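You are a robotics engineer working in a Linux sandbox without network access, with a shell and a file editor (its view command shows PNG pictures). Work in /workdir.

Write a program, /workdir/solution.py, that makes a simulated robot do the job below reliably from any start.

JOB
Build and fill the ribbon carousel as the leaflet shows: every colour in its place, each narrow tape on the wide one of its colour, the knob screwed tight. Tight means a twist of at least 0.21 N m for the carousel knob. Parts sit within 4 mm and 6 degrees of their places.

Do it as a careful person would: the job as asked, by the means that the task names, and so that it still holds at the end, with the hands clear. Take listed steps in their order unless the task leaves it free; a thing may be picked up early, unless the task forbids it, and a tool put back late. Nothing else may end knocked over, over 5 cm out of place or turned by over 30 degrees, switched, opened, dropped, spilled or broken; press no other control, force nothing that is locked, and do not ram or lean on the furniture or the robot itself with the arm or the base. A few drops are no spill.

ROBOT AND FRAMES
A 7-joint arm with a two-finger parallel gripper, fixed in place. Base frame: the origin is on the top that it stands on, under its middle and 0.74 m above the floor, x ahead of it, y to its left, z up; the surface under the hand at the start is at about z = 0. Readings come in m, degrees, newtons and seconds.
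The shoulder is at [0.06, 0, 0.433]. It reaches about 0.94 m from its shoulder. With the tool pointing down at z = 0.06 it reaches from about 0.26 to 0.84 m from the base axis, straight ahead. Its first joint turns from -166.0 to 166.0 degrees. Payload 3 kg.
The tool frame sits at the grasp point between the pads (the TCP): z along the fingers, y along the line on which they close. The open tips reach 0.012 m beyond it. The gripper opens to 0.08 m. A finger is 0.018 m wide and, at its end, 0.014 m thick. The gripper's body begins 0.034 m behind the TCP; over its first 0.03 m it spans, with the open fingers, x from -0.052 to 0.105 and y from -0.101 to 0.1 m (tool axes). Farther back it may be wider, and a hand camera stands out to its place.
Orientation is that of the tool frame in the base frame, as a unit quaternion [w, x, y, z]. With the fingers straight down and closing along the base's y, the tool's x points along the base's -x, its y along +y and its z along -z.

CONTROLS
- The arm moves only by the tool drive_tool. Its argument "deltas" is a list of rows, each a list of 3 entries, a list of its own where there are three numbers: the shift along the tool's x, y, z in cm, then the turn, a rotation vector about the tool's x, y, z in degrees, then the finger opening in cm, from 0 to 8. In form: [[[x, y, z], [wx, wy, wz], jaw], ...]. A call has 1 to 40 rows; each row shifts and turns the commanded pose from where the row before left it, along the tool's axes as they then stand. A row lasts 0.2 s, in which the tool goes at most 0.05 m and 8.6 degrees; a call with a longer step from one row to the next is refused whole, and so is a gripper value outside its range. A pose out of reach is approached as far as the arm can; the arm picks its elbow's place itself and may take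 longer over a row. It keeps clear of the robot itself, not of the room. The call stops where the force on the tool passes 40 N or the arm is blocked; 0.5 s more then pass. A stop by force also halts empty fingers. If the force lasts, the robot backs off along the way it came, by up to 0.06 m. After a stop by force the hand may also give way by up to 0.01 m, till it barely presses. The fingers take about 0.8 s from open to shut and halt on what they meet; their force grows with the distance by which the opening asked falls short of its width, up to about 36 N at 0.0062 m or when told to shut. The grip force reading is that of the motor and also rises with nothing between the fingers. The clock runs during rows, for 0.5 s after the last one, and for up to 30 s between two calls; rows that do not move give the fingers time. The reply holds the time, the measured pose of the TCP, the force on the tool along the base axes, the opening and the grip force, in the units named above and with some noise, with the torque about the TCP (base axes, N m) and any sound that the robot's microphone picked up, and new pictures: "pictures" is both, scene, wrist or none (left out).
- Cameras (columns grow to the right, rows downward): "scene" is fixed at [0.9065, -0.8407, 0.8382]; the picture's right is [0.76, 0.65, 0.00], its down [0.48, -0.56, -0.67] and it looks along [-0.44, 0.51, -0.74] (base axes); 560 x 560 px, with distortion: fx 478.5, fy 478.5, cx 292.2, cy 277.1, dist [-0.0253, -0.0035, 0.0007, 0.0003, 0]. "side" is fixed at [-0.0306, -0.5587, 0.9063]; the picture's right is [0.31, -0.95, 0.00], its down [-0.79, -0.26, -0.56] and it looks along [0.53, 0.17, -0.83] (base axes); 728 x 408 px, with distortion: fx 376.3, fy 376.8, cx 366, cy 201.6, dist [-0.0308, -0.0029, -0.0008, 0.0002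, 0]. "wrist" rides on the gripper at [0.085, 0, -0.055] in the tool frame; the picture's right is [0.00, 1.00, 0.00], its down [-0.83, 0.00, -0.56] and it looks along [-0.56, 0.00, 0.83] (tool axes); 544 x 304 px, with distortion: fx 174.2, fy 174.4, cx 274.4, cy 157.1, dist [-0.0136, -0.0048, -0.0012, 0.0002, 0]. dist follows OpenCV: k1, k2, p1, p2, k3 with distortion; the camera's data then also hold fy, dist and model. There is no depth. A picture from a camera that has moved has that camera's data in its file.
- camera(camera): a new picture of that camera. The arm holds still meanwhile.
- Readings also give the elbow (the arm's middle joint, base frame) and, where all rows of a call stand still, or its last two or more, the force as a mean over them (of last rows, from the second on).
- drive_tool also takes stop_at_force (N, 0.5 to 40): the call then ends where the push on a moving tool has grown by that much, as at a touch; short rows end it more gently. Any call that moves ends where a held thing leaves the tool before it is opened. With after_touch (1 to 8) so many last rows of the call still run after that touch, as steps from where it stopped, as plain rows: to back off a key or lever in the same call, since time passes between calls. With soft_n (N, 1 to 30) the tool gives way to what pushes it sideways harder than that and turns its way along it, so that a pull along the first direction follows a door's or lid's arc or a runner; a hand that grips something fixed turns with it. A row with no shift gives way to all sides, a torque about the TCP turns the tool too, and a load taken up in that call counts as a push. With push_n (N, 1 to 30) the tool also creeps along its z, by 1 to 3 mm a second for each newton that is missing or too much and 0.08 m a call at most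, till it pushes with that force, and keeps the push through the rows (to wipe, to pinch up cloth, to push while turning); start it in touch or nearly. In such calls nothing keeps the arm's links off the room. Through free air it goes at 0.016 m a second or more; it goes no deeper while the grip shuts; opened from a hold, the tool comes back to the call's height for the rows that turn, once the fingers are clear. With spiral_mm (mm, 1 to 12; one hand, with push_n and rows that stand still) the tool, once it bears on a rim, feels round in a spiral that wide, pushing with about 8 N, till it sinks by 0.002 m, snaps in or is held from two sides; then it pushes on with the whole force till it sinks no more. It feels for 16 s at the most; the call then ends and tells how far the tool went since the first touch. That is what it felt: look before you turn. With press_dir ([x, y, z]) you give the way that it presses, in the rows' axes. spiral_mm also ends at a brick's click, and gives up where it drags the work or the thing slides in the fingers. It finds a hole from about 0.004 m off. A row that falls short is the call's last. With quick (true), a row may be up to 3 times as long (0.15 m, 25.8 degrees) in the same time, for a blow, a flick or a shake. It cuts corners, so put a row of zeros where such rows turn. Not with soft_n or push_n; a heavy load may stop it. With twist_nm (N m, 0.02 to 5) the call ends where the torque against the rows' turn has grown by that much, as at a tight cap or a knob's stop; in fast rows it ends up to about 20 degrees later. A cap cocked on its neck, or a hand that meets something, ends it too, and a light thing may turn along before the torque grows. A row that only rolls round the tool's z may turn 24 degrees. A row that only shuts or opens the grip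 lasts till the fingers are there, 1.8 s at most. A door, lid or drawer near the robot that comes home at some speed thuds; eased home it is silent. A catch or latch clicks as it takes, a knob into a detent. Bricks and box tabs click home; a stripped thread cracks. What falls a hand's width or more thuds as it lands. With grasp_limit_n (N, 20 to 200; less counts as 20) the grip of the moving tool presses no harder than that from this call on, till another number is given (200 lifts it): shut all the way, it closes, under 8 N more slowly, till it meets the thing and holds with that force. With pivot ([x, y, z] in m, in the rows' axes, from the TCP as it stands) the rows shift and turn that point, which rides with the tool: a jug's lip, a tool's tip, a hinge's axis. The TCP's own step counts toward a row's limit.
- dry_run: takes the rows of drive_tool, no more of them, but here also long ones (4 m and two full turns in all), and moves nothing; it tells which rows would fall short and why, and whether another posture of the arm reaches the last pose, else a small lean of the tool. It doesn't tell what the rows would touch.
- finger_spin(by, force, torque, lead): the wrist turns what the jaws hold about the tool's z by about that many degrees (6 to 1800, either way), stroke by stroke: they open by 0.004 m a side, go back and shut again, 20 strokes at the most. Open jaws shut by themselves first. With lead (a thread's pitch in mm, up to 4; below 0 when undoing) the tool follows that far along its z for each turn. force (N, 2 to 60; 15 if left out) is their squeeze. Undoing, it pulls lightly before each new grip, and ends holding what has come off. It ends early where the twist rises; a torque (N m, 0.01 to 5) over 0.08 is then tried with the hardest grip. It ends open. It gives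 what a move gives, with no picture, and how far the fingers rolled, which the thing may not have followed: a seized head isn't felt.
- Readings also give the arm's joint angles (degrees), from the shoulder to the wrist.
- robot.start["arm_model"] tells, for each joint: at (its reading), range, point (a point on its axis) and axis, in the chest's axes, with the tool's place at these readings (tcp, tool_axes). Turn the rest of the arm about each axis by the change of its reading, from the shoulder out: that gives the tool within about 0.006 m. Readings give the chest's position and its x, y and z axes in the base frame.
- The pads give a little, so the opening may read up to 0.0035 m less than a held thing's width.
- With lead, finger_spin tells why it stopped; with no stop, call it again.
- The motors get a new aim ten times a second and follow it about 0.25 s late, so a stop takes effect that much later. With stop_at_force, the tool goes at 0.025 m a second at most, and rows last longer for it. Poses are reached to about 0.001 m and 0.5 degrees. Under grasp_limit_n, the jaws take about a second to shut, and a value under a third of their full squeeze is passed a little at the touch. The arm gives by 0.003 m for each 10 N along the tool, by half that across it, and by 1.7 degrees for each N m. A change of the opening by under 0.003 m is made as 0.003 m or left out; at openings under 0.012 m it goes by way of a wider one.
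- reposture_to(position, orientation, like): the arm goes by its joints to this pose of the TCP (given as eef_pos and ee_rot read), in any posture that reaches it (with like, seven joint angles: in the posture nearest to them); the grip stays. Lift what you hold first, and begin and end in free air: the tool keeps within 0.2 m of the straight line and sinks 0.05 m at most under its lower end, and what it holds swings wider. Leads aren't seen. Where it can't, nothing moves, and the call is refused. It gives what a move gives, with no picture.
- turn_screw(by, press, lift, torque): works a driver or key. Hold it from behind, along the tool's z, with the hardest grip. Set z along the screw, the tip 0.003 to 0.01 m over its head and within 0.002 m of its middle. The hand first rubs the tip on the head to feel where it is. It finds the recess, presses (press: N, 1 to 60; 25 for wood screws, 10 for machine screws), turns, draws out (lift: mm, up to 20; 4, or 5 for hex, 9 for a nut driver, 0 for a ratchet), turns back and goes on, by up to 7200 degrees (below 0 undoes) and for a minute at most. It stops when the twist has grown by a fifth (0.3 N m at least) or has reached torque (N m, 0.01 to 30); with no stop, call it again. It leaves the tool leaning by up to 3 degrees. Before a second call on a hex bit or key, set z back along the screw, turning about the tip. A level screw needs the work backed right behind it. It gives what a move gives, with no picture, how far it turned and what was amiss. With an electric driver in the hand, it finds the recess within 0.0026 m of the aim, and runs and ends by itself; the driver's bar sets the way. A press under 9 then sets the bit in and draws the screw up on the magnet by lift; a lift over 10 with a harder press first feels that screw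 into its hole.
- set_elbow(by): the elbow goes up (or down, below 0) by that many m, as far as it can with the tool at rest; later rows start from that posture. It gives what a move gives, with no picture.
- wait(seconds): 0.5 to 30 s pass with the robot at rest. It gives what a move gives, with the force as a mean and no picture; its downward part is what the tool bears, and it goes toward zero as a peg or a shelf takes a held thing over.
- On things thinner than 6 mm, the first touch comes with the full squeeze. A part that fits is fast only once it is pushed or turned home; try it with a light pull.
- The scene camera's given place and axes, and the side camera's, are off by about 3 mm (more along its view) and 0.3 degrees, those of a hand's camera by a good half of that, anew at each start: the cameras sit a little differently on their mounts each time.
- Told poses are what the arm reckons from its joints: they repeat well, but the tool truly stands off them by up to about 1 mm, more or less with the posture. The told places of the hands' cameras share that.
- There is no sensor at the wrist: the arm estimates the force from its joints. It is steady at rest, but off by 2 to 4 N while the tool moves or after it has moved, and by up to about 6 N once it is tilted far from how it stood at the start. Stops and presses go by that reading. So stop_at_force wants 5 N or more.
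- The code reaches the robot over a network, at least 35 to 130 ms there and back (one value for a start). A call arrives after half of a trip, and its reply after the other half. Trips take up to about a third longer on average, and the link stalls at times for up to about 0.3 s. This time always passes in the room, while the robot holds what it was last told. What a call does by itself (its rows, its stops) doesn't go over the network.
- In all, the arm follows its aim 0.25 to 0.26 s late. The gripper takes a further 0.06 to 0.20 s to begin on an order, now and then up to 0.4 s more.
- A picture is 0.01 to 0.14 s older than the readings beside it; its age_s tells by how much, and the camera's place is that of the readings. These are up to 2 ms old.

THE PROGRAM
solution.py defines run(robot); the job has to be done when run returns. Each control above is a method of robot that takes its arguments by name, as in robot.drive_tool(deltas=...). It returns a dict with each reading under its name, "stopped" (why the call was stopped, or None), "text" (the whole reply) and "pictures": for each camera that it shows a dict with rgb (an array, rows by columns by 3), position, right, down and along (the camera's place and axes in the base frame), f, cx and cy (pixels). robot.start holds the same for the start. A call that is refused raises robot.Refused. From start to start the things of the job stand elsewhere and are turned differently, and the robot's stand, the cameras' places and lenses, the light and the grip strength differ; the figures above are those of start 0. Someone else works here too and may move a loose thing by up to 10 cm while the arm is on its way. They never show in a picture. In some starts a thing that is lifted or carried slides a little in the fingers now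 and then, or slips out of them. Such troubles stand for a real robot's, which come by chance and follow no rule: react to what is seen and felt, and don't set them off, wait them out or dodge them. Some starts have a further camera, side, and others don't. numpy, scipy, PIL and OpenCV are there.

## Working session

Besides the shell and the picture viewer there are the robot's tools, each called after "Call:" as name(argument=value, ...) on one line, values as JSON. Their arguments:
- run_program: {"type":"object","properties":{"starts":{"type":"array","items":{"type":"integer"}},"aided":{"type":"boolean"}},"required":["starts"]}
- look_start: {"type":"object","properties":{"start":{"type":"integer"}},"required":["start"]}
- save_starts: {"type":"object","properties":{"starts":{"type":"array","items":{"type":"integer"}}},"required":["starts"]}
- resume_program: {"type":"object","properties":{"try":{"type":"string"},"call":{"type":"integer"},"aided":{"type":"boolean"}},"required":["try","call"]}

Start 0 reads:
time: 0.0
eef_pos: [0.4874, -0.0229, 0.3459]
ee_rot: [0.0, 0.0, 1.0, 0.0]
force: [0.0, 0.0, 0.0]
ft_torque: [0.0, 0.0, 0.0]
opening: 0.08
finger_force: 0.0
joint angles: [-1.6, -13.6, -1.5, 147.4, -0.5, 46.1, -2.7]
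elbow: [0.066, -0.002, 0.76]
chest position: [0.0, -0.0001, 0.433]
chest axes: [[1.0, 0.0, 0.0], [0.0, 1.0, 0.0], [0.0, 0.0, 1.0]]
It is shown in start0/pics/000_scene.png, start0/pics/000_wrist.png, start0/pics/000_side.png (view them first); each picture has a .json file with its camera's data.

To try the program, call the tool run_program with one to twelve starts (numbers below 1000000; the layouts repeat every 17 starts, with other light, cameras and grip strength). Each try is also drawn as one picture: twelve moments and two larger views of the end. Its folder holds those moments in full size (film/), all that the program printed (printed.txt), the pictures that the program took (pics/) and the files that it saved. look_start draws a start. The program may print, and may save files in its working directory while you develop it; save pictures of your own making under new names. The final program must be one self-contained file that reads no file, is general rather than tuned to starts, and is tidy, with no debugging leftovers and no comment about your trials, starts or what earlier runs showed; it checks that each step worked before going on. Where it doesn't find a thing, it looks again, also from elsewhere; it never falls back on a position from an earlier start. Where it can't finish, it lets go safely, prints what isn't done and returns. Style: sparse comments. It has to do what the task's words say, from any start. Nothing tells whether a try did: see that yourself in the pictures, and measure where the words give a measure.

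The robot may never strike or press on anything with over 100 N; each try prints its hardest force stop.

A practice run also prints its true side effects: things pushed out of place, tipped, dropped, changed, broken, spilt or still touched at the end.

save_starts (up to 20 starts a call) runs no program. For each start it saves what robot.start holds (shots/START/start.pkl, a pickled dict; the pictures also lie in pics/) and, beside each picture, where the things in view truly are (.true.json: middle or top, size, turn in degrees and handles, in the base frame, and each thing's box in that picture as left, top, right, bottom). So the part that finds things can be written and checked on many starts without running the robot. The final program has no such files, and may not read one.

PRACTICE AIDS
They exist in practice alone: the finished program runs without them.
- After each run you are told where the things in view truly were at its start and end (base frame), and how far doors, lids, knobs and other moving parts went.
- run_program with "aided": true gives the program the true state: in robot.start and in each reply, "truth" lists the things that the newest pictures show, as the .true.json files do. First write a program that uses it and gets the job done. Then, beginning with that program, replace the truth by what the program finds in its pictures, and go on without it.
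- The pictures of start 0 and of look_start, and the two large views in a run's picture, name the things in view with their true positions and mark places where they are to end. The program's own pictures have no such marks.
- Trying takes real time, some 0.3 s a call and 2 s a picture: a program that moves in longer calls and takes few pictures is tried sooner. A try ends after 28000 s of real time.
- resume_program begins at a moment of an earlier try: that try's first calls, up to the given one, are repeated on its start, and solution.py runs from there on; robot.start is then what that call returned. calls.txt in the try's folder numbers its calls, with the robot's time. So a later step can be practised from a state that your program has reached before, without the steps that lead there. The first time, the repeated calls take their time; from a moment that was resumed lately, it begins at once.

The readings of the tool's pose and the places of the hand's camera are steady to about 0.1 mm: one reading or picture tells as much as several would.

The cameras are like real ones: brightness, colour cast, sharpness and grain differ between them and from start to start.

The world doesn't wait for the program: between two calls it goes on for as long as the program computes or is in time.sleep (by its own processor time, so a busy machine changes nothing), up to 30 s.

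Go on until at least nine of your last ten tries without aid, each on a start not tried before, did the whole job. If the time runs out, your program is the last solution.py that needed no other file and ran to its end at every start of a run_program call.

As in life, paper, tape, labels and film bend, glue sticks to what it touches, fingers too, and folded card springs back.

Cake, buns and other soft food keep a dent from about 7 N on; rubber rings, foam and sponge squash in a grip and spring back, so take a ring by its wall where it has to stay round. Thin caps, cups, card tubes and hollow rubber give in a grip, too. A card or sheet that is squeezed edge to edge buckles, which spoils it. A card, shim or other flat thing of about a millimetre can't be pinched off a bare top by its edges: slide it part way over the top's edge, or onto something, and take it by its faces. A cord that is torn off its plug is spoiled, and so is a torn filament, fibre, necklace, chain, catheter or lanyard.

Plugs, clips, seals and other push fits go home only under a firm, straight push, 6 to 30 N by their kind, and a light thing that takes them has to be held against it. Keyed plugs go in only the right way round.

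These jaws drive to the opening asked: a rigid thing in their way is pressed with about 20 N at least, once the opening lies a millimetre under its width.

```bash
cd /workdir; ls -laR . | head -50; cat start0/pics/*.json; nproc; python3 -c "import cv2, numpy, scipy; print(cv2.__version__, numpy.__version__, scipy.__version__)"
```

```text
.:
total 16
drwxr-xr-x  4 agent agent 4096 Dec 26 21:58 .
drwxr-xr-x 22 root  root  4096 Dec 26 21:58 ..
drwxr-xr-x  2 agent agent 4096 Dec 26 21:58 pics
drwxr-xr-x  3 agent agent 4096 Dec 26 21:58 start0

./pics:
total 8
drwxr-xr-x 2 agent agent 4096 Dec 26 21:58 .
drwxr-xr-x 4 agent agent 4096 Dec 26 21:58 ..

./start0:
total 12
drwxr-xr-x 3 agent agent 4096 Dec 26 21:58 .
drwxr-xr-x 4 agent agent 4096 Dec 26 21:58 ..
drwxr-xr-x 2 agent agent 4096 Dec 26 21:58 pics

./start0/pics:
total 1192
drwxr-xr-x 2 agent agent   4096 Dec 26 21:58 .
drwxr-xr-x 3 agent agent   4096 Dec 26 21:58 ..
-rw-r--r-- 1 agent agent    277 Jan  1  1970 000_scene.json
-rw-r--r-- 1 agent agent 471895 Jan  1  1970 000_scene.png
-rw-r--r-- 1 agent agent    278 Jan  1  1970 000_side.json
-rw-r--r-- 1 agent agent 476890 Jan  1  1970 000_side.png
-rw-r--r-- 1 agent agent    275 Jan  1  1970 000_wrist.json
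-rw-r--r-- 1 agent agent 243720 Jan  1  1970 000_wrist.png
{"position": [0.9065, -0.8407, 0.8382], "right": [0.7602, 0.6497, 0.0], "down": [0.4822, -0.5642, -0.6702], "along": [-0.4354, 0.5095, -0.7422], "f": 478.5, "cx": 292.2, "cy": 277.1, "fy": 478.5, "dist": [-0.0253, -0.0035, 0.0007, 0.0003, 0], "model": "radial", "age_s": 0.084}{"position": [-0.0306, -0.5587, 0.9063], "right": [0.3122, -0.95, 0.0], "down": [-0.7899, -0.2596, -0.5556], "along": [0.5278, 0.1734, -0.8315], "f": 376.3, "cx": 366.0, "cy": 201.6, "fy": 376.8, "dist": [-0.0308, -0.0029, -0.0008, 0.0002, 0], "model": "radial", "age_s": 0.131}{"position": [0.4028, -0.0231, 0.4011], "right": [0.0024, 1.0, -0.0], "down": [0.8271, -0.0019, 0.5621], "along": [0.5621, -0.0013, -0.8271], "f": 174.2, "cx": 274.4, "cy": 157.1, "fy": 174.4, "dist": [-0.0136, -0.0048, -0.0012, 0.0002, 0], "model": "radial", "age_s": 0.048}2
4.12.0 2.3.5 1.16.1
```

View /workdir/start0/pics/000_scene.png

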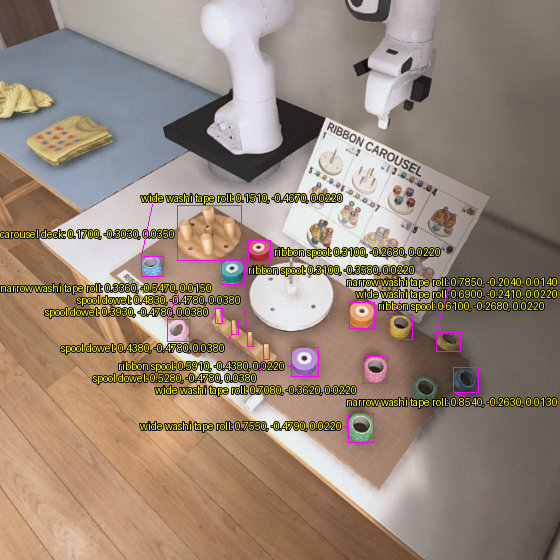

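View /workdir/start0/pics/000_wrist.png

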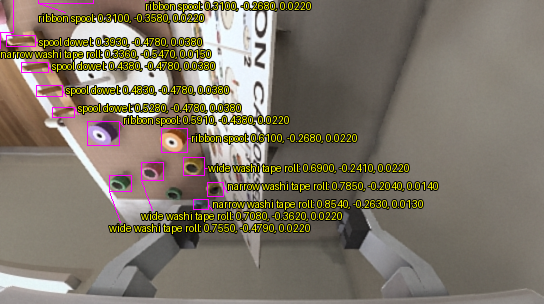

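View /workdir/start0/pics/000_side.png

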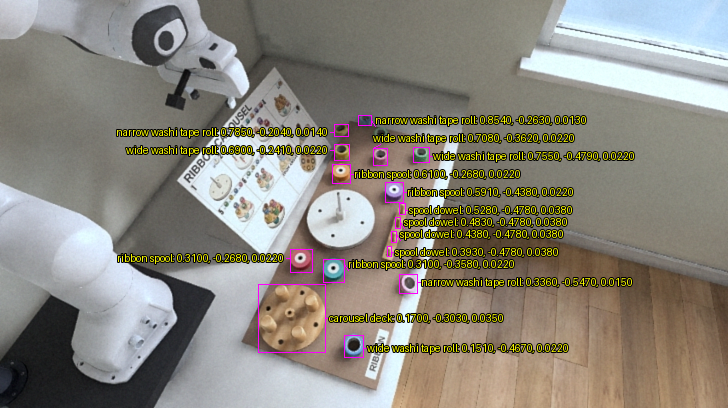

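Call:
save_starts(starts=[0,1,2,3,4,5,6,7,8,9,10,11,12,13,14,15,16])

```text
shots/0: start.pkl, pics/000_scene.true.json, pics/000_wrist.true.json, pics/000_side.true.json
shots/1: start.pkl, pics/000_scene.true.json, pics/000_wrist.true.json, pics/000_side.true.json
shots/2: start.pkl, pics/000_scene.true.json, pics/000_wrist.true.json, pics/000_side.true.json
shots/3: start.pkl, pics/000_scene.true.json, pics/000_wrist.true.json, pics/000_side.true.json
shots/4: start.pkl, pics/000_scene.true.json, pics/000_wrist.true.json, pics/000_side.true.json
shots/5: start.pkl, pics/000_scene.true.json, pics/000_wrist.true.json, pics/000_side.true.json
shots/6: start.pkl, pics/000_scene.true.json, pics/000_wrist.true.json, pics/000_side.true.json
shots/7: start.pkl, pics/000_scene.true.json, pics/000_wrist.true.json, pics/000_side.true.json
shots/8: start.pkl, pics/000_scene.true.json, pics/000_wrist.true.json, pics/000_side.true.json
shots/9: start.pkl, pics/000_scene.true.json, pics/000_wrist.true.json, pics/000_side.true.json
shots/10: start.pkl, pics/000_scene.true.json, pics/000_wrist.true.json, pics/000_side.true.json
shots/11: start.pkl, pics/000_scene.true.json, pics/000_wrist.true.json, pics/000_side.true.json
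shots/12: start.pkl, pics/000_scene.true.json, pics/000_wrist.true.json, pics/000_side.true.json
shots/13: start.pkl, pics/000_scene.true.json, pics/000_wrist.true.json, pics/000_side.true.json
shots/14: start.pkl, pics/000_scene.true.json, pics/000_wrist.true.json, pics/000_side.true.json
shots/15: start.pkl, pics/000_scene.true.json, pics/000_wrist.true.json, pics/000_side.true.json
shots/16: start.pkl, pics/000_scene.true.json, pics/000_wrist.true.json, pics/000_side.true.json
```

Call:
look_start(start=1)

```text
time: 0.0
eef_pos: [0.0016, -0.4097, 0.361]
ee_rot: [0.0, 0.0, 1.0, 0.001]
force: [0.0, 0.0, 0.0]
ft_torque: [0.0, 0.0, 0.0]
opening: 0.0799
finger_force: 0.1
joint angles: [-97.9, -17.6, -0.2, 148.9, -0.1, 48.9, -98.0]
elbow: [0.0621, 0.0172, 0.7588]
chest position: [-0.0, -0.0001, 0.4332]
chest axes: [[1.0, -0.0002, 0.0], [0.0002, 1.0, 0.0], [0.0, 0.0, 1.0]]
pictures: runs/002_start1/pics/000_scene.png, runs/002_start1/pics/000_wrist.png, runs/002_start1/pics/000_side.png
```

```bash
cd /workdir; ls shots/0 shots/0/pics; cat shots/0/pics/000_scene.true.json; echo; python3 -c "
import pickle
d=pickle.load(open('shots/0/start.pkl','rb'))
for k,v in d.items():
    if k!='pictures': print(k,':',v)
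for k,v in d['pictures'].items():
    print(k,{a:(b if a!='rgb' else b.shape) for a,b in v.items()})
"
```

```text
shots/0:
pics
start.pkl

shots/0/pics:
000_scene.json
000_scene.png
000_scene.true.json
000_side.json
000_side.png
000_side.true.json
000_wrist.json
000_wrist.png
000_wrist.true.json
{"time_s": 0.0, "things": [{"name": "spool dowel", "centre": [0.393, -0.478, 0.038], "size": [0.01, 0.01, 0.058], "yaw": 0.0, "tilt": 0, "foot_top_z": [0.009, 0.067], "box": [215, 308, 222, 323]}, {"name": "ribbon spool", "centre": [0.31, -0.268, 0.022], "size": [0.052, 0.052, 0.026], "yaw": 0.0, "tilt": 0, "foot_top_z": [0.009, 0.035], "box": [248, 240, 270, 263]}, {"name": "spool dowel", "centre": [0.438, -0.478, 0.038], "size": [0.01, 0.01, 0.058], "yaw": 0.0, "tilt": 0, "foot_top_z": [0.009, 0.067], "box": [231, 319, 238, 334]}, {"name": "ribbon spool", "centre": [0.591, -0.438, 0.022], "size": [0.052, 0.052, 0.026], "yaw": -89.0, "tilt": 0, "foot_top_z": [0.009, 0.035], "box": [291, 347, 318, 376]}, {"name": "spool dowel", "centre": [0.483, -0.478, 0.038], "size": [0.01, 0.01, 0.058], "yaw": 0.0, "tilt": 0, "foot_top_z": [0.009, 0.067], "box": [247, 331, 253, 346]}, {"name": "ribbon spool", "centre": [0.61, -0.268, 0.022], "size": [0.052, 0.052, 0.026], "yaw": 0.0, "tilt": 0, "foot_top_z": [0.009, 0.035], "box": [349, 302, 374, 328]}, {"name": "spool dowel", "centre": [0.528, -0.478, 0.038], "size": [0.01, 0.01, 0.058], "yaw": 0.0, "tilt": 0, "foot_top_z": [0.009, 0.067], "box": [263, 343, 269, 359]}, {"name": "ribbon spool", "centre": [0.31, -0.358, 0.022], "size": [0.052, 0.052, 0.026], "yaw": 0.0, "tilt": 0, "foot_top_z": [0.009, 0.035], "box": [221, 260, 244, 284]}, {"name": "carousel deck", "centre": [0.17, -0.303, 0.035], "size": [0.16, 0.16, 0.051], "yaw": 0.0, "tilt":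 0, "foot_top_z": [0.009, 0.06], "box": [177, 205, 241, 260]}, {"name": "wide washi tape roll", "centre": [0.708, -0.362, 0.022], "size": [0.044, 0.044, 0.025], "yaw": 95.0, "tilt": 0, "foot_top_z": [0.009, 0.034], "box": [363, 356, 387, 383]}, {"name": "narrow washi tape roll", "centre": [0.336, -0.547, 0.015], "size": [0.044, 0.044, 0.015], "yaw": 96.0, "tilt": 23, "foot_top_z": [-0.001, 0.032], "box": [167, 319, 189, 341]}, {"name": "wide washi tape roll", "centre": [0.151, -0.467, 0.022], "size": [0.044, 0.044, 0.025], "yaw": 151.0, "tilt": 0, "foot_top_z": [0.009, 0.034], "box": [141, 256, 163, 276]}, {"name": "narrow washi tape roll", "centre": [0.854, -0.263, 0.013], "size": [0.044, 0.044, 0.015], "yaw": 19.0, "tilt": 16, "foot_top_z": [-0.002, 0.028], "box": [453, 367, 478, 392]}, {"name": "wide washi tape roll", "centre": [0.69, -0.241, 0.022], "size": [0.044, 0.044, 0.025], "yaw": -79.0, "tilt": 0, "foot_top_z": [0.009, 0.034], "box": [389, 315, 412, 339]}, {"name": "narrow washi tape roll", "centre": [0.785, -0.204, 0.014], "size": [0.044, 0.044, 0.015], "yaw": 4.0, "tilt": 18, "foot_top_z": [0.0, 0.028], "box": [436, 332, 460, 351]}, {"name": "wide washi tape roll", "centre": [0.755, -0.479, 0.022], "size": [0.044, 0.044, 0.025], "yaw": 29.0, "tilt": 0, "foot_top_z": [0.009, 0.034], "box": [348, 413, 373, 442]}]}
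stopped : None
text : time: 0.0
eef_pos: [0.4874, -0.0229, 0.3459]
ee_rot: [0.0, 0.0, 1.0, 0.0]
force: [0.0, 0.0, 0.0]
ft_torque: [0.0, 0.0, 0.0]
opening: 0.08
finger_force: 0.0
joint angles: [-1.6, -13.6, -1.5, 147.4, -0.5, 46.1, -2.7]
elbow: [0.066, -0.002, 0.76]
chest position: [0.0, -0.0001, 0.433]
chest axes: [[1.0, 0.0, 0.0], [0.0, 1.0, 0.0], [0.0, 0.0, 1.0]]
time : 0.0
eef_pos : [0.4874, -0.0229, 0.3459]
ee_rot : [0.0, 0.0, 1.0, 0.0]
force : [0.0, 0.0, 0.0]
ft_torque : [0.0, 0.0, 0.0]
opening : 0.08
finger_force : 0.0
joint angles : [-1.6, -13.6, -1.5, 147.4, -0.5, 46.1, -2.7]
elbow : [0.066, -0.002, 0.76]
chest position : [0.0, -0.0001, 0.433]
chest axes : [[1.0, 0.0, 0.0], [0.0, 1.0, 0.0], [0.0, 0.0, 1.0]]
arm_model : {'at': [-1.57, -13.57, -1.52, 147.44, -0.5, 46.14, -2.67], 'range': [[-164.0, 164.0], [-99.0, 99.0], [-164.0, 164.0], [6.0, 174.0], [-164.0, 164.0], [-33.0, 179.0], [-209.0, 119.0]], 'point': [[0.06, 0.0, 0.0], [0.06, 0.0, 0.0], [-0.0141, 0.002, 0.3072], [0.0659, -0.0024, 0.3266], [0.3995, -0.0188, 0.1199], [0.3995, -0.0188, 0.1199], [0.4874, -0.023, 0.0129]], 'axis': [[0.0, 0.0, 1.0], [0.0273, 0.9996, 0.0], [-0.2346, 0.0064, 0.9721], [0.0531, 0.9986, 0.0062], [0.7201, -0.034, -0.6931], [0.047, 0.9989, -0.0001], [-0.0002, -0.0001, -1.0]], 'slides': [False, False, False, False, False, False, False], 'tcp': [0.4874, -0.023, -0.0871], 'tool_axes': [[-1.0, 0.0005, 0.0002], [0.0005, 1.0, -0.0001], [-0.0002, -0.0001, -1.0]]}
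scene {'position': array([ 0.9065, -0.8407,  0.8382]), 'right': array([0.7602, 0.6497, 0.    ]), 'down': array([ 0.4822, -0.5642, -0.6702]), 'along': array([-0.4354,  0.5095, -0.7422]), 'f': 478.5, 'cx': 292.2, 'cy': 277.1, 'fy': 478.5, 'dist': array([-0.0253, -0.0035,  0.0007,  0.0003,  0.    ]), 'model': 'radial', 'age_s': 0.084, 'rgb': (560, 560, 3)}
wrist {'position': array([ 0.4028, -0.0231,  0.4011]), 'right': array([ 0.0024,  1.    , -0.    ]), 'down': array([ 0.8271, -0.0019,  0.5621]), 'along': array([ 0.5621, -0.0013, -0.8271]), 'f': 174.2, 'cx': 274.4, 'cy': 157.1, 'fy': 174.4, 'dist': array([-0.0136, -0.0048, -0.0012,  0.0002,  0.    ]), 'model': 'radial', 'age_s': 0.048, 'rgb': (304, 544, 3)}
side {'position': array([-0.0306, -0.5587,  0.9063]), 'right': array([ 0.3122, -0.95  ,  0.    ]), 'down': array([-0.7899, -0.2596, -0.5556]), 'along': array([ 0.5278,  0.1734, -0.8315]), 'f': 376.3, 'cx': 366.0, 'cy': 201.6, 'fy': 376.8, 'dist': array([-0.0308, -0.0029, -0.0008,  0.0002,  0.    ]), 'model': 'radial', 'age_s': 0.131, 'rgb': (408, 728, 3)}
```

View /workdir/runs/002_start1/pics/000_scene.png

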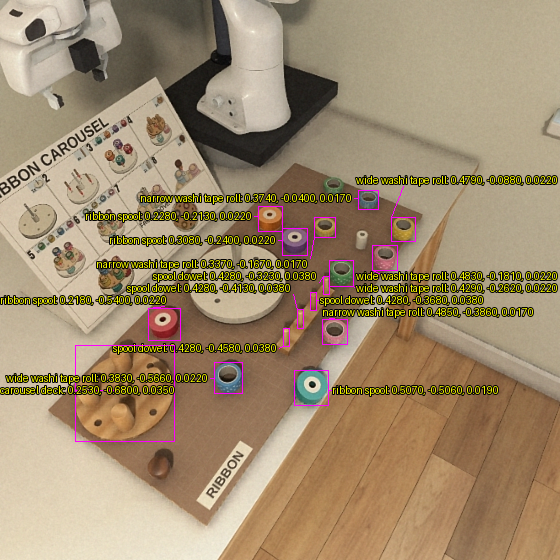

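View /workdir/shots/0/pics/000_scene.png

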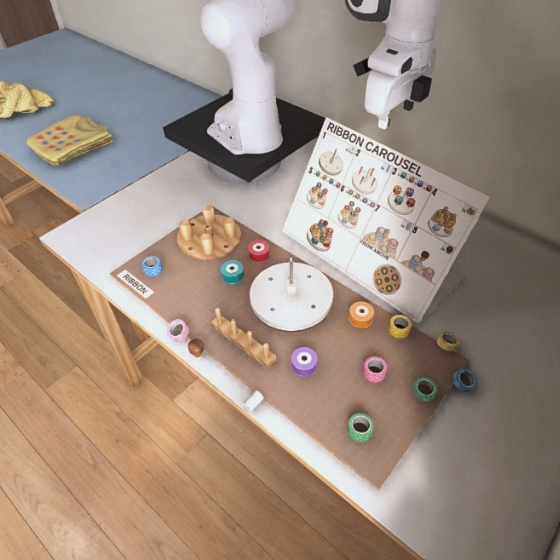

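```bash
cd /workdir; mkdir -p view; python3 -c "
import cv2, numpy as np
im=cv2.imread('shots/0/pics/000_scene.png')
c=im[100:340,270:500]
cv2.imwrite('view/leaf0.png',cv2.resize(c,None,fx=4.5,fy=4.5,interpolation=cv2.INTER_CUBIC))
ims=[cv2.imread(f'shots/{i}/pics/000_scene.png') for i in range(17)]
print([i.shape for i in ims])
ims=[cv2.resize(i,(560,560)) for i in ims]
for k in range(3):
    s=ims[k*6:k*6+6]
    while len(s)<6: s.append(np.zeros_like(ims[0]))
    cv2.imwrite(f'view/all{k}.png',np.vstack([np.hstack(s[:3]),np.hstack(s[3:])]))
"
```

```text
[(560, 560, 3), (560, 560, 3), (560, 560, 3), (560, 560, 3), (560, 560, 3), (560, 560, 3), (560, 560, 3), (560, 560, 3), (560, 560, 3), (560, 560, 3), (560, 560, 3), (560, 560, 3), (560, 560, 3), (560, 560, 3), (560, 560, 3), (560, 560, 3), (560, 560, 3)]
```

View /workdir/view/leaf0.png

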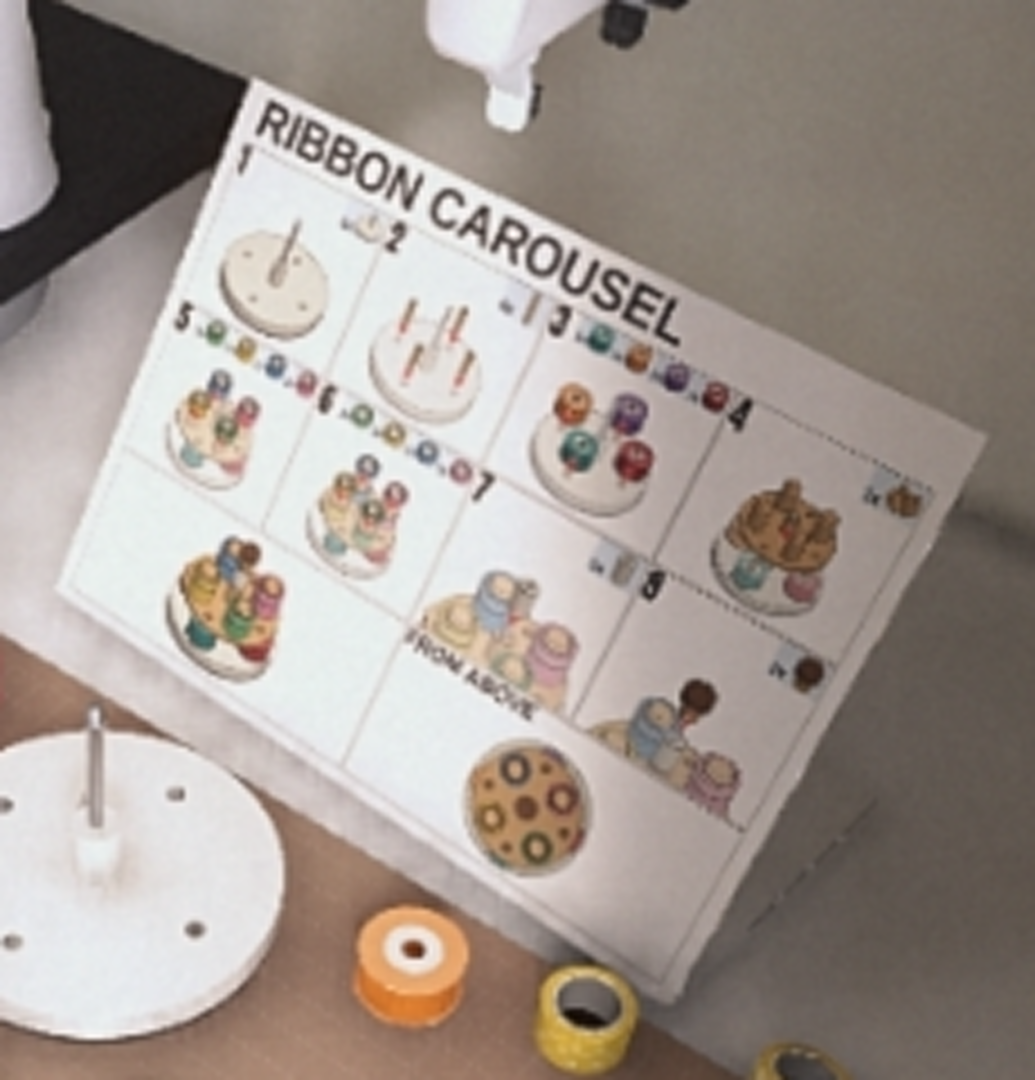

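View /workdir/view/all0.png

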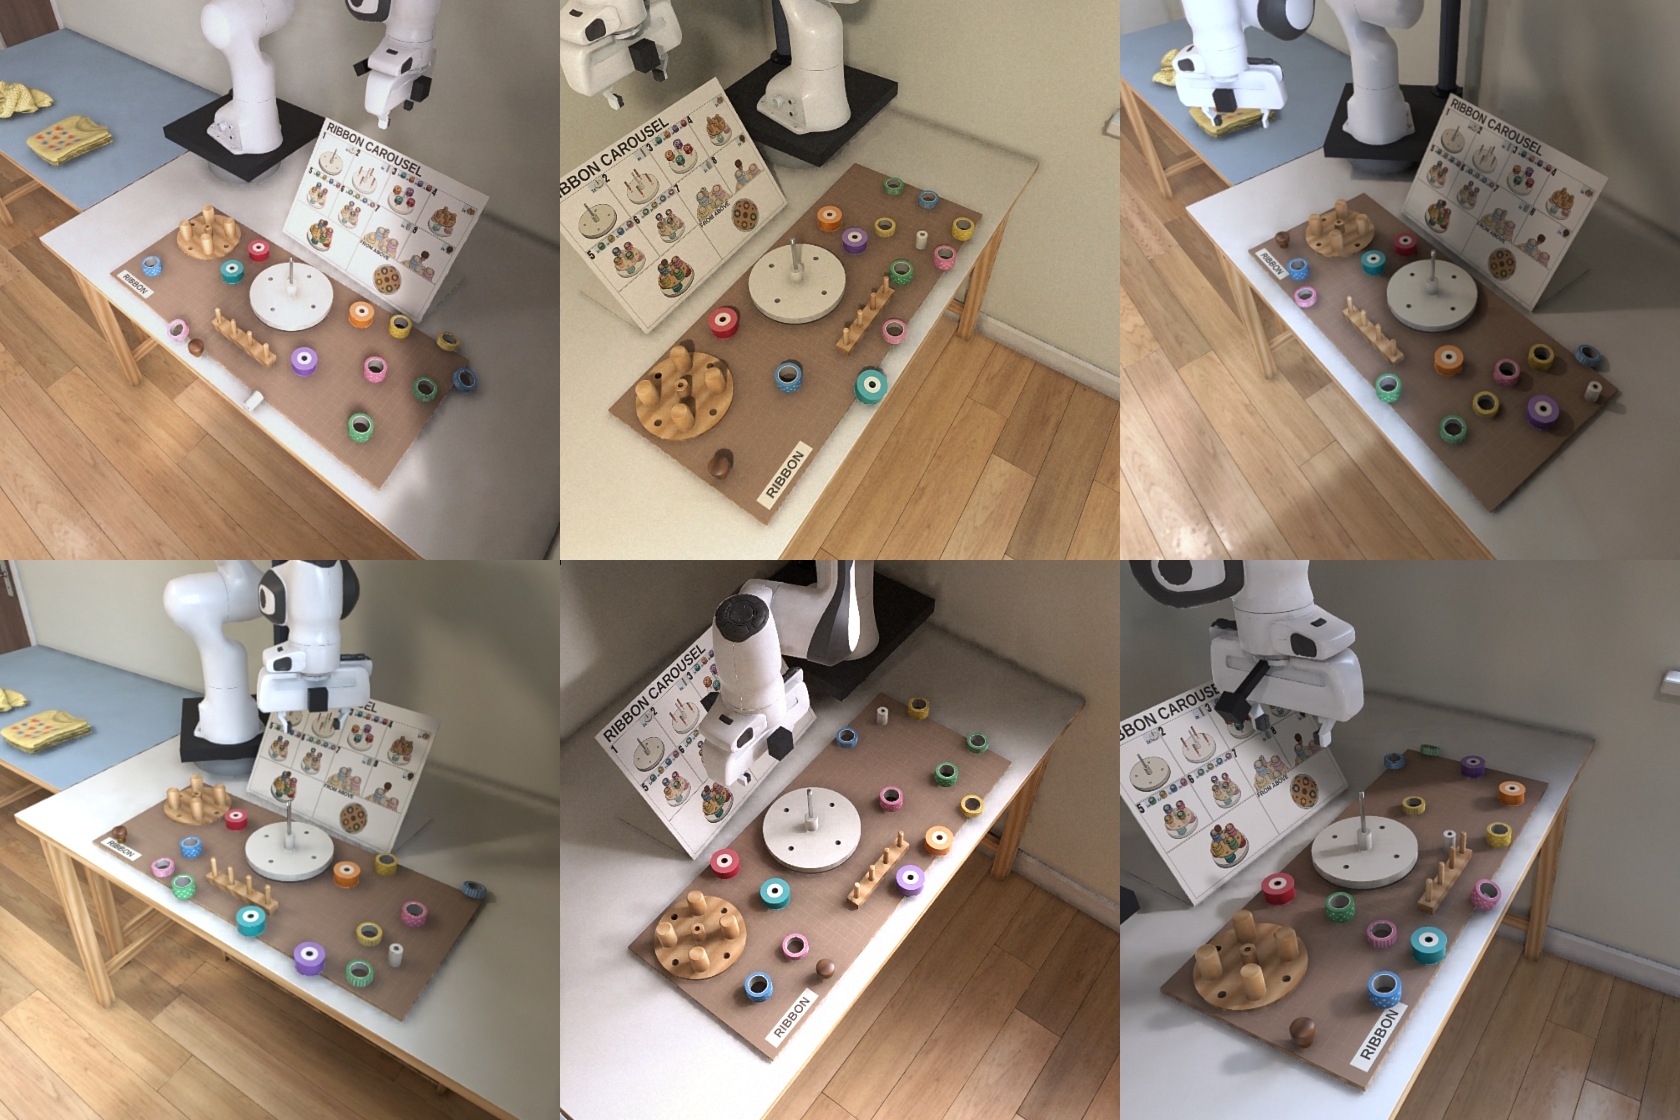

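View /workdir/view/all1.png

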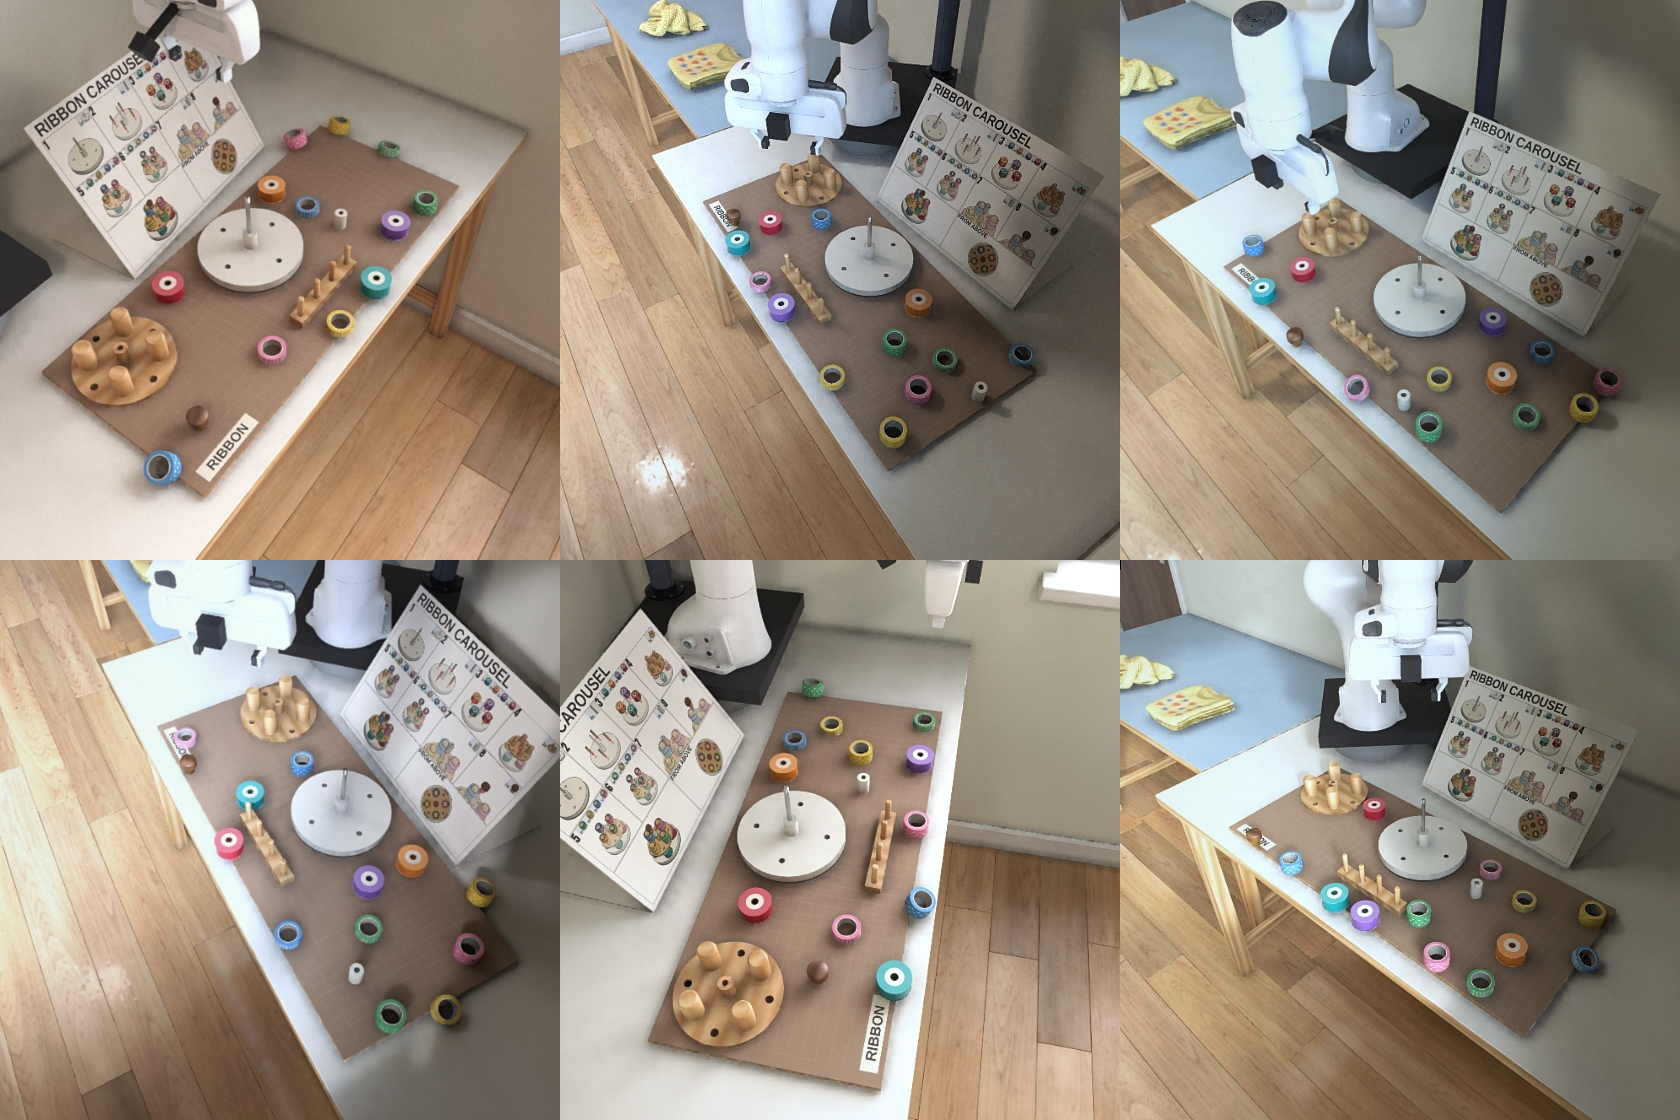

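View /workdir/view/all2.png

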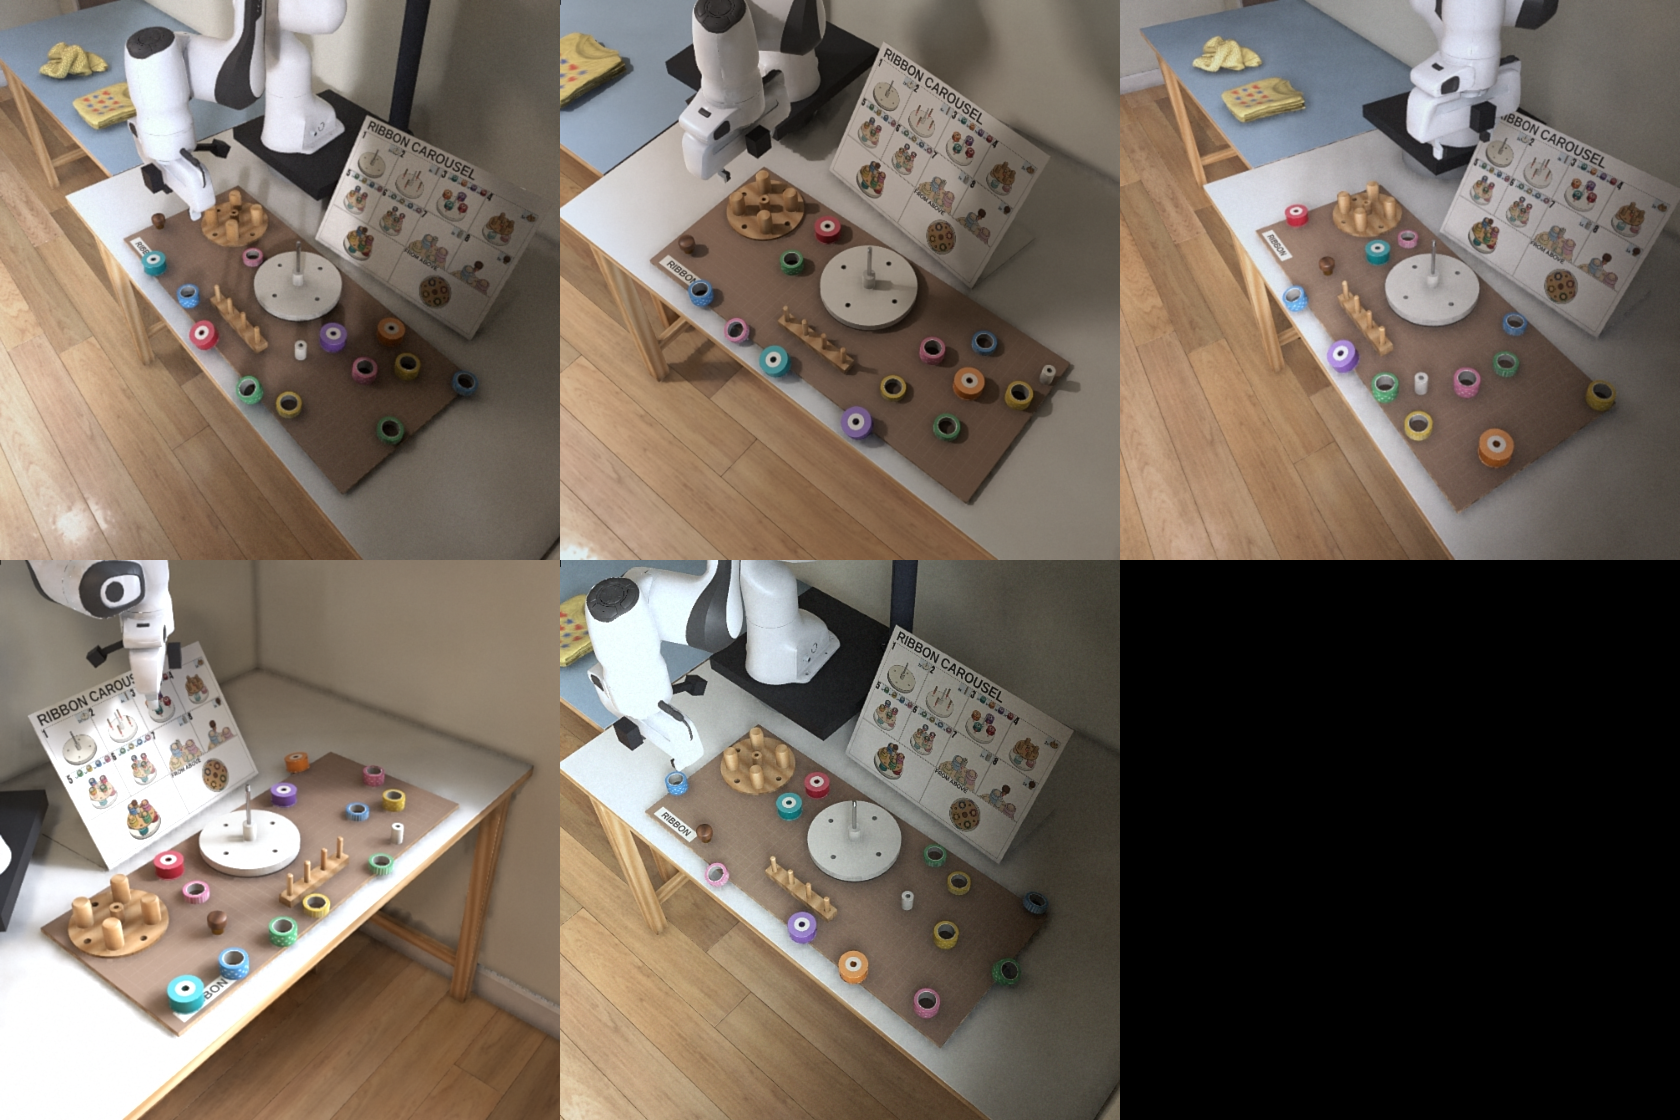

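```bash
cd /workdir; cat > tab.py <<'E'
import json,glob,pickle,numpy as np
for s in range(17):
    seen={}
    for f in glob.glob(f'shots/{s}/pics/*.true.json'):
        for t in json.load(open(f))['things']:
            seen[(t['name'],tuple(t['centre']))]=t
    d=pickle.load(open(f'shots/{s}/start.pkl','rb'))
    print('==',s,d['eef_pos'],d['ee_rot'],d['joint angles'],list(d['pictures']))
    dw=[t for t in seen.values() if 'dowel' in t['name']]
    print('  dowels',[t['centre'][:2] for t in dw],dw[0]['yaw'],dw[0]['foot_top_z'])
    for t in seen.values():
        if 'deck' in t['name']: print('  deck',t['centre'],t['yaw'],t['foot_top_z'])
    o=[t for t in seen.values() if 'dowel' not in t['name'] and 'deck' not in t['name']]
    print('  n',len(o),' r',np.round(sorted(np.hypot(*t['centre'][:2]) for t in o),2)[[0,1,-3,-2,-1]], 'names',set(t['name'].split()[0] for t in o))
    print('  tilted',[(t['name'].split()[0],t['centre'],t['tilt']) for t in o if t['tilt']>0 or t['foot_top_z'][0]<0.007])
E
python3 tab.py
```

```text
== 0 [0.4874, -0.0229, 0.3459] [0.0, 0.0, 1.0, 0.0] [-1.6, -13.6, -1.5, 147.4, -0.5, 46.1, -2.7] ['scene', 'wrist', 'side']
  dowels [[0.393, -0.478], [0.438, -0.478], [0.483, -0.478], [0.528, -0.478]] 0.0 [0.009, 0.067]
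  deck [0.17, -0.303, 0.035] 0.0 [0.009, 0.06]
  n 11  r [0.41 0.47 0.81 0.89 0.89] names {'ribbon', 'wide', 'narrow'}
  tilted [('narrow', [0.336, -0.547, 0.015], 23), ('narrow', [0.854, -0.263, 0.013], 16), ('narrow', [0.785, -0.204, 0.014], 18)]
== 1 [0.0016, -0.4097, 0.361] [0.0, 0.0, 1.0, 0.001] [-97.9, -17.6, -0.2, 148.9, -0.1, 48.9, -98.0] ['scene', 'wrist', 'side']
  dowels [[0.428, -0.458], [0.428, -0.413], [0.428, -0.368], [0.428, -0.323]] 90.0 [0.009, 0.067]
  deck [0.253, -0.68, 0.035] 90.0 [0.009, 0.06]
  n 11  r [0.31 0.38 0.62 0.68 0.72] names {'ribbon', 'wide', 'narrow'}
  tilted [('ribbon', [0.507, -0.506, 0.019], 14)]
== 2 [0.3727, -0.227, 0.2984] [0.0, 0.0, 1.0, 0.0] [-34.3, -14.8, -1.9, 157.3, -0.8, 37.5, -35.4] ['scene', 'wrist', 'side']
  dowels [[0.616, 0.01], [0.647, 0.042], [0.679, 0.074], [0.711, 0.106]] 45.0 [0.009, 0.067]
  deck [0.37, -0.056, 0.035] -41.0 [0.009, 0.06]
  n 11  r [0.42 0.47 0.82 0.85 0.89] names {'ribbon', 'wide', 'narrow'}
  tilted [('narrow', [0.678, 0.468, 0.013], 15)]
== 3 [0.4628, 0.1451, 0.2938] [0.0, 0.0, 1.0, 0.0] [16.9, -7.2, 3.0, 150.0, 0.6, 37.2, 19.4] ['scene', 'wrist', 'side']
  dowels [[0.545, -0.06], [0.577, -0.029], [0.608, 0.003], [0.64, 0.035]] 45.0 [0.009, 0.067]
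  deck [0.264, -0.094, 0.035] 45.0 [0.009, 0.06]
  n 11  r [0.36 0.46 0.76 0.78 0.79] names {'ribbon', 'wide', 'narrow'}
  tilted [('narrow', [0.65, 0.435, 0.014], 17)]
== 4 [0.2493, -0.4642, 0.2883] [-0.001, -0.002, 1.0, 0.001] [-67.6, 4.6, -0.2, 136.3, -0.1, 39.2, -67.9] ['scene', 'wrist', 'side']
  dowels [[0.428, -0.458], [0.428, -0.413], [0.428, -0.368], [0.428, -0.323]] 90.0 [0.009, 0.067]
  deck [0.253, -0.68, 0.035] 90.0 [0.009, 0.06]
  n 11  r [0.25 0.26 0.62 0.72 0.8 ] names {'ribbon', 'wide', 'narrow'}
  tilted []
== 5 [0.306, -0.3218, 0.328] [0.0, 0.001, 1.0, 0.0] [-52.6, -15.6, 0.0, 152.5, 0.0, 43.1, -52.5] ['scene', 'wrist', 'side']
  dowels [[0.392, -0.478], [0.437, -0.478], [0.482, -0.478], [0.527, -0.478]] 0.0 [0.009, 0.067]
  deck [0.17, -0.303, 0.035] 0.0 [0.009, 0.06]
  n 11  r [0.4  0.48 0.8  0.89 0.9 ] names {'ribbon', 'wide', 'narrow'}
  tilted [('wide', [0.449, -0.552, 0.019], 20)]
== 6 [0.4228, -0.2377, 0.3509] [0.0, -0.003, 1.0, 0.001] [14.6, -19.2, -47.8, 145.5, -18.6, 49.2, -19.6] ['scene', 'wrist', 'side']
  dowels [[0.342, -0.478], [0.387, -0.478], [0.432, -0.478], [0.477, -0.478]] 0.0 [0.009, 0.067]
  deck [0.12, -0.303, 0.035] 0.0 [0.009, 0.06]
  n 11  r [0.37 0.48 0.79 0.84 0.86] names {'ribbon', 'wide', 'narrow'}
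  tilted [('wide', [0.708, -0.206, 0.02], 21), ('wide', [0.024, -0.475, 0.02], 24), ('wide', [0.803, -0.252, 0.018], 17)]
== 7 [0.4824, -0.0497, 0.2894] [0.0, 0.0, 1.0, 0.0] [15.3, -7.6, -22.6, 150.6, -4.9, 36.6, -3.2] ['scene', 'wrist', 'side']
  dowels [[0.545, -0.06], [0.577, -0.029], [0.608, 0.003], [0.64, 0.035]] 45.0 [0.009, 0.067]
  deck [0.264, -0.094, 0.035] 45.0 [0.009, 0.06]
  n 11  r [0.39 0.44 0.77 0.8  0.87] names {'ribbon', 'wide', 'narrow'}
  tilted []
== 8 [0.4848, 0.2794, 0.3092] [0.0, 0.001, 1.0, 0.0] [32.6, 3.3, 0.7, 134.2, 0.0, 42.5, 33.4] ['scene', 'wrist', 'side']
  dowels [[0.478, 0.342], [0.478, 0.387], [0.478, 0.432], [0.478, 0.477]] 90.0 [0.009, 0.067]
  deck [0.303, 0.12, 0.035] 90.0 [0.009, 0.06]
  n 11  r [0.47 0.47 0.81 0.82 0.84] names {'ribbon', 'wide', 'narrow'}
  tilted [('narrow', [0.55, 0.472, 0.015], 20)]
== 9 [0.4846, -0.0953, 0.3442] [0.0, 0.0, 1.0, 0.0] [7.2, -12.9, -20.0, 146.2, -6.1, 46.1, -8.1] ['scene', 'wrist', 'side']
  dowels [[0.545, -0.06], [0.577, -0.029], [0.608, 0.003], [0.64, 0.035]] 45.0 [0.009, 0.067]
  deck [0.264, -0.094, 0.035] 45.0 [0.009, 0.06]
  n 11  r [0.39 0.46 0.78 0.86 0.87] names {'ribbon', 'wide', 'narrow'}
  tilted [('wide', [0.575, 0.367, 0.018], 15), ('narrow', [0.791, 0.34, 0.014], 18)]
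== 10 [0.4668, -0.1072, 0.3139] [-0.001, 0.0, 1.0, 0.0] [18.2, -13.1, -33.8, 150.2, -11.0, 41.3, -6.6] ['scene', 'wrist', 'side']
  dowels [[0.428, -0.457], [0.428, -0.412], [0.428, -0.367], [0.428, -0.322]] 90.0 [0.009, 0.067]
  deck [0.253, -0.68, 0.035] 90.0 [0.009, 0.06]
  n 11  r [0.22 0.27 0.68 0.7  0.79] names {'ribbon', 'wide', 'narrow'}
  tilted [('wide', [0.506, -0.48, 0.018], 17), ('wide', [0.216, 0.0, 0.019], 19)]
== 11 [0.4415, 0.0729, 0.3422] [0.0, 0.0, 1.0, 0.0] [8.7, -20.3, 2.1, 154.6, 1.0, 45.7, 10.1] ['scene', 'wrist', 'side']
  dowels [[0.545, -0.06], [0.577, -0.029], [0.608, 0.003], [0.64, 0.035]] 45.0 [0.009, 0.067]
  deck [0.264, -0.094, 0.035] 45.0 [0.009, 0.06]
  n 11  r [0.35 0.54 0.79 0.79 0.86] names {'ribbon', 'wide', 'narrow'}
  tilted [('narrow', [0.783, 0.345, 0.014], 20)]
== 12 [0.4937, 0.2322, 0.2573] [0.0, 0.0, 1.0, 0.0] [27.5, 7.1, 0.7, 138.9, -0.2, 34.0, 28.3] ['scene', 'wrist', 'side']
  dowels [[0.478, 0.292], [0.478, 0.337], [0.478, 0.382], [0.478, 0.427]] 90.0 [0.009, 0.067]
  deck [0.308, 0.103, 0.035] 7.0 [0.009, 0.06]
  n 11  r [0.41 0.54 0.75 0.77 0.77] names {'ribbon', 'wide', 'narrow'}
  tilted [('ribbon', [0.549, 0.348, 0.021], 19), ('wide', [0.551, 0.502, 0.019], 20)]
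== 13 [0.3179, -0.3675, 0.3174] [0.001, 0.001, 1.0, -0.001] [-53.4, -6.9, -1.6, 145.3, -0.2, 41.4, -54.7] ['scene', 'wrist', 'side']
  dowels [[0.442, -0.428], [0.487, -0.428], [0.532, -0.428], [0.577, -0.428]] 0.0 [0.009, 0.067]
  deck [0.22, -0.253, 0.035] 0.0 [0.009, 0.06]
  n 11  r [0.42 0.48 0.84 0.84 0.9 ] names {'ribbon', 'wide', 'narrow'}
  tilted [('ribbon', [0.67, -0.503, 0.02], 17), ('ribbon', [0.482, -0.504, 0.019], 15), ('narrow', [0.381, -0.501, 0.014], 19)]
== 14 [0.4053, -0.2669, 0.3263] [0.0, 0.0, 1.0, 0.0] [-37.5, -9.9, -0.2, 147.0, -0.1, 42.9, -37.7] ['scene', 'wrist', 'side']
  dowels [[0.342, -0.478], [0.387, -0.478], [0.432, -0.478], [0.477, -0.478]] 0.0 [0.009, 0.067]
  deck [0.12, -0.303, 0.035] 0.0 [0.009, 0.06]
  n 11  r [0.37 0.44 0.8  0.83 0.87] names {'ribbon', 'wide', 'narrow'}
  tilted [('ribbon', [0.462, -0.55, 0.02], 18), ('wide', [0.284, -0.56, 0.018], 14)]
== 15 [0.3612, 0.2668, 0.2683] [0.0, -0.001, 1.0, 0.0] [39.3, -7.5, 2.3, 155.4, 0.5, 32.0, 41.0] ['scene', 'wrist', 'side']
  dowels [[0.58, -0.025], [0.612, 0.007], [0.644, 0.039], [0.676, 0.07]] 45.0 [0.009, 0.067]
  deck [0.299, -0.059, 0.035] 45.0 [0.009, 0.06]
  n 11  r [0.38 0.42 0.76 0.84 0.86] names {'ribbon', 'wide', 'narrow'}
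  tilted [('ribbon', [0.629, 0.419, 0.019], 14)]
== 16 [0.5179, 0.2127, 0.3505] [0.0, 0.0, 1.0, 0.0] [24.0, -1.4, 0.9, 133.0, 0.0, 48.4, 24.9] ['scene', 'wrist', 'side']
  dowels [[0.428, 0.343], [0.428, 0.388], [0.428, 0.433], [0.428, 0.478]] 90.0 [0.009, 0.067]
  deck [0.253, 0.12, 0.035] 90.0 [0.009, 0.06]
  n 11  r [0.34 0.39 0.77 0.86 0.86] names {'ribbon', 'wide', 'narrow'}
  tilted [('narrow', [0.504, 0.26, 0.014], 17), ('narrow', [0.156, 0.758, 0.015], 20), ('wide', [0.313, 0.797, 0.02], 22)]
```

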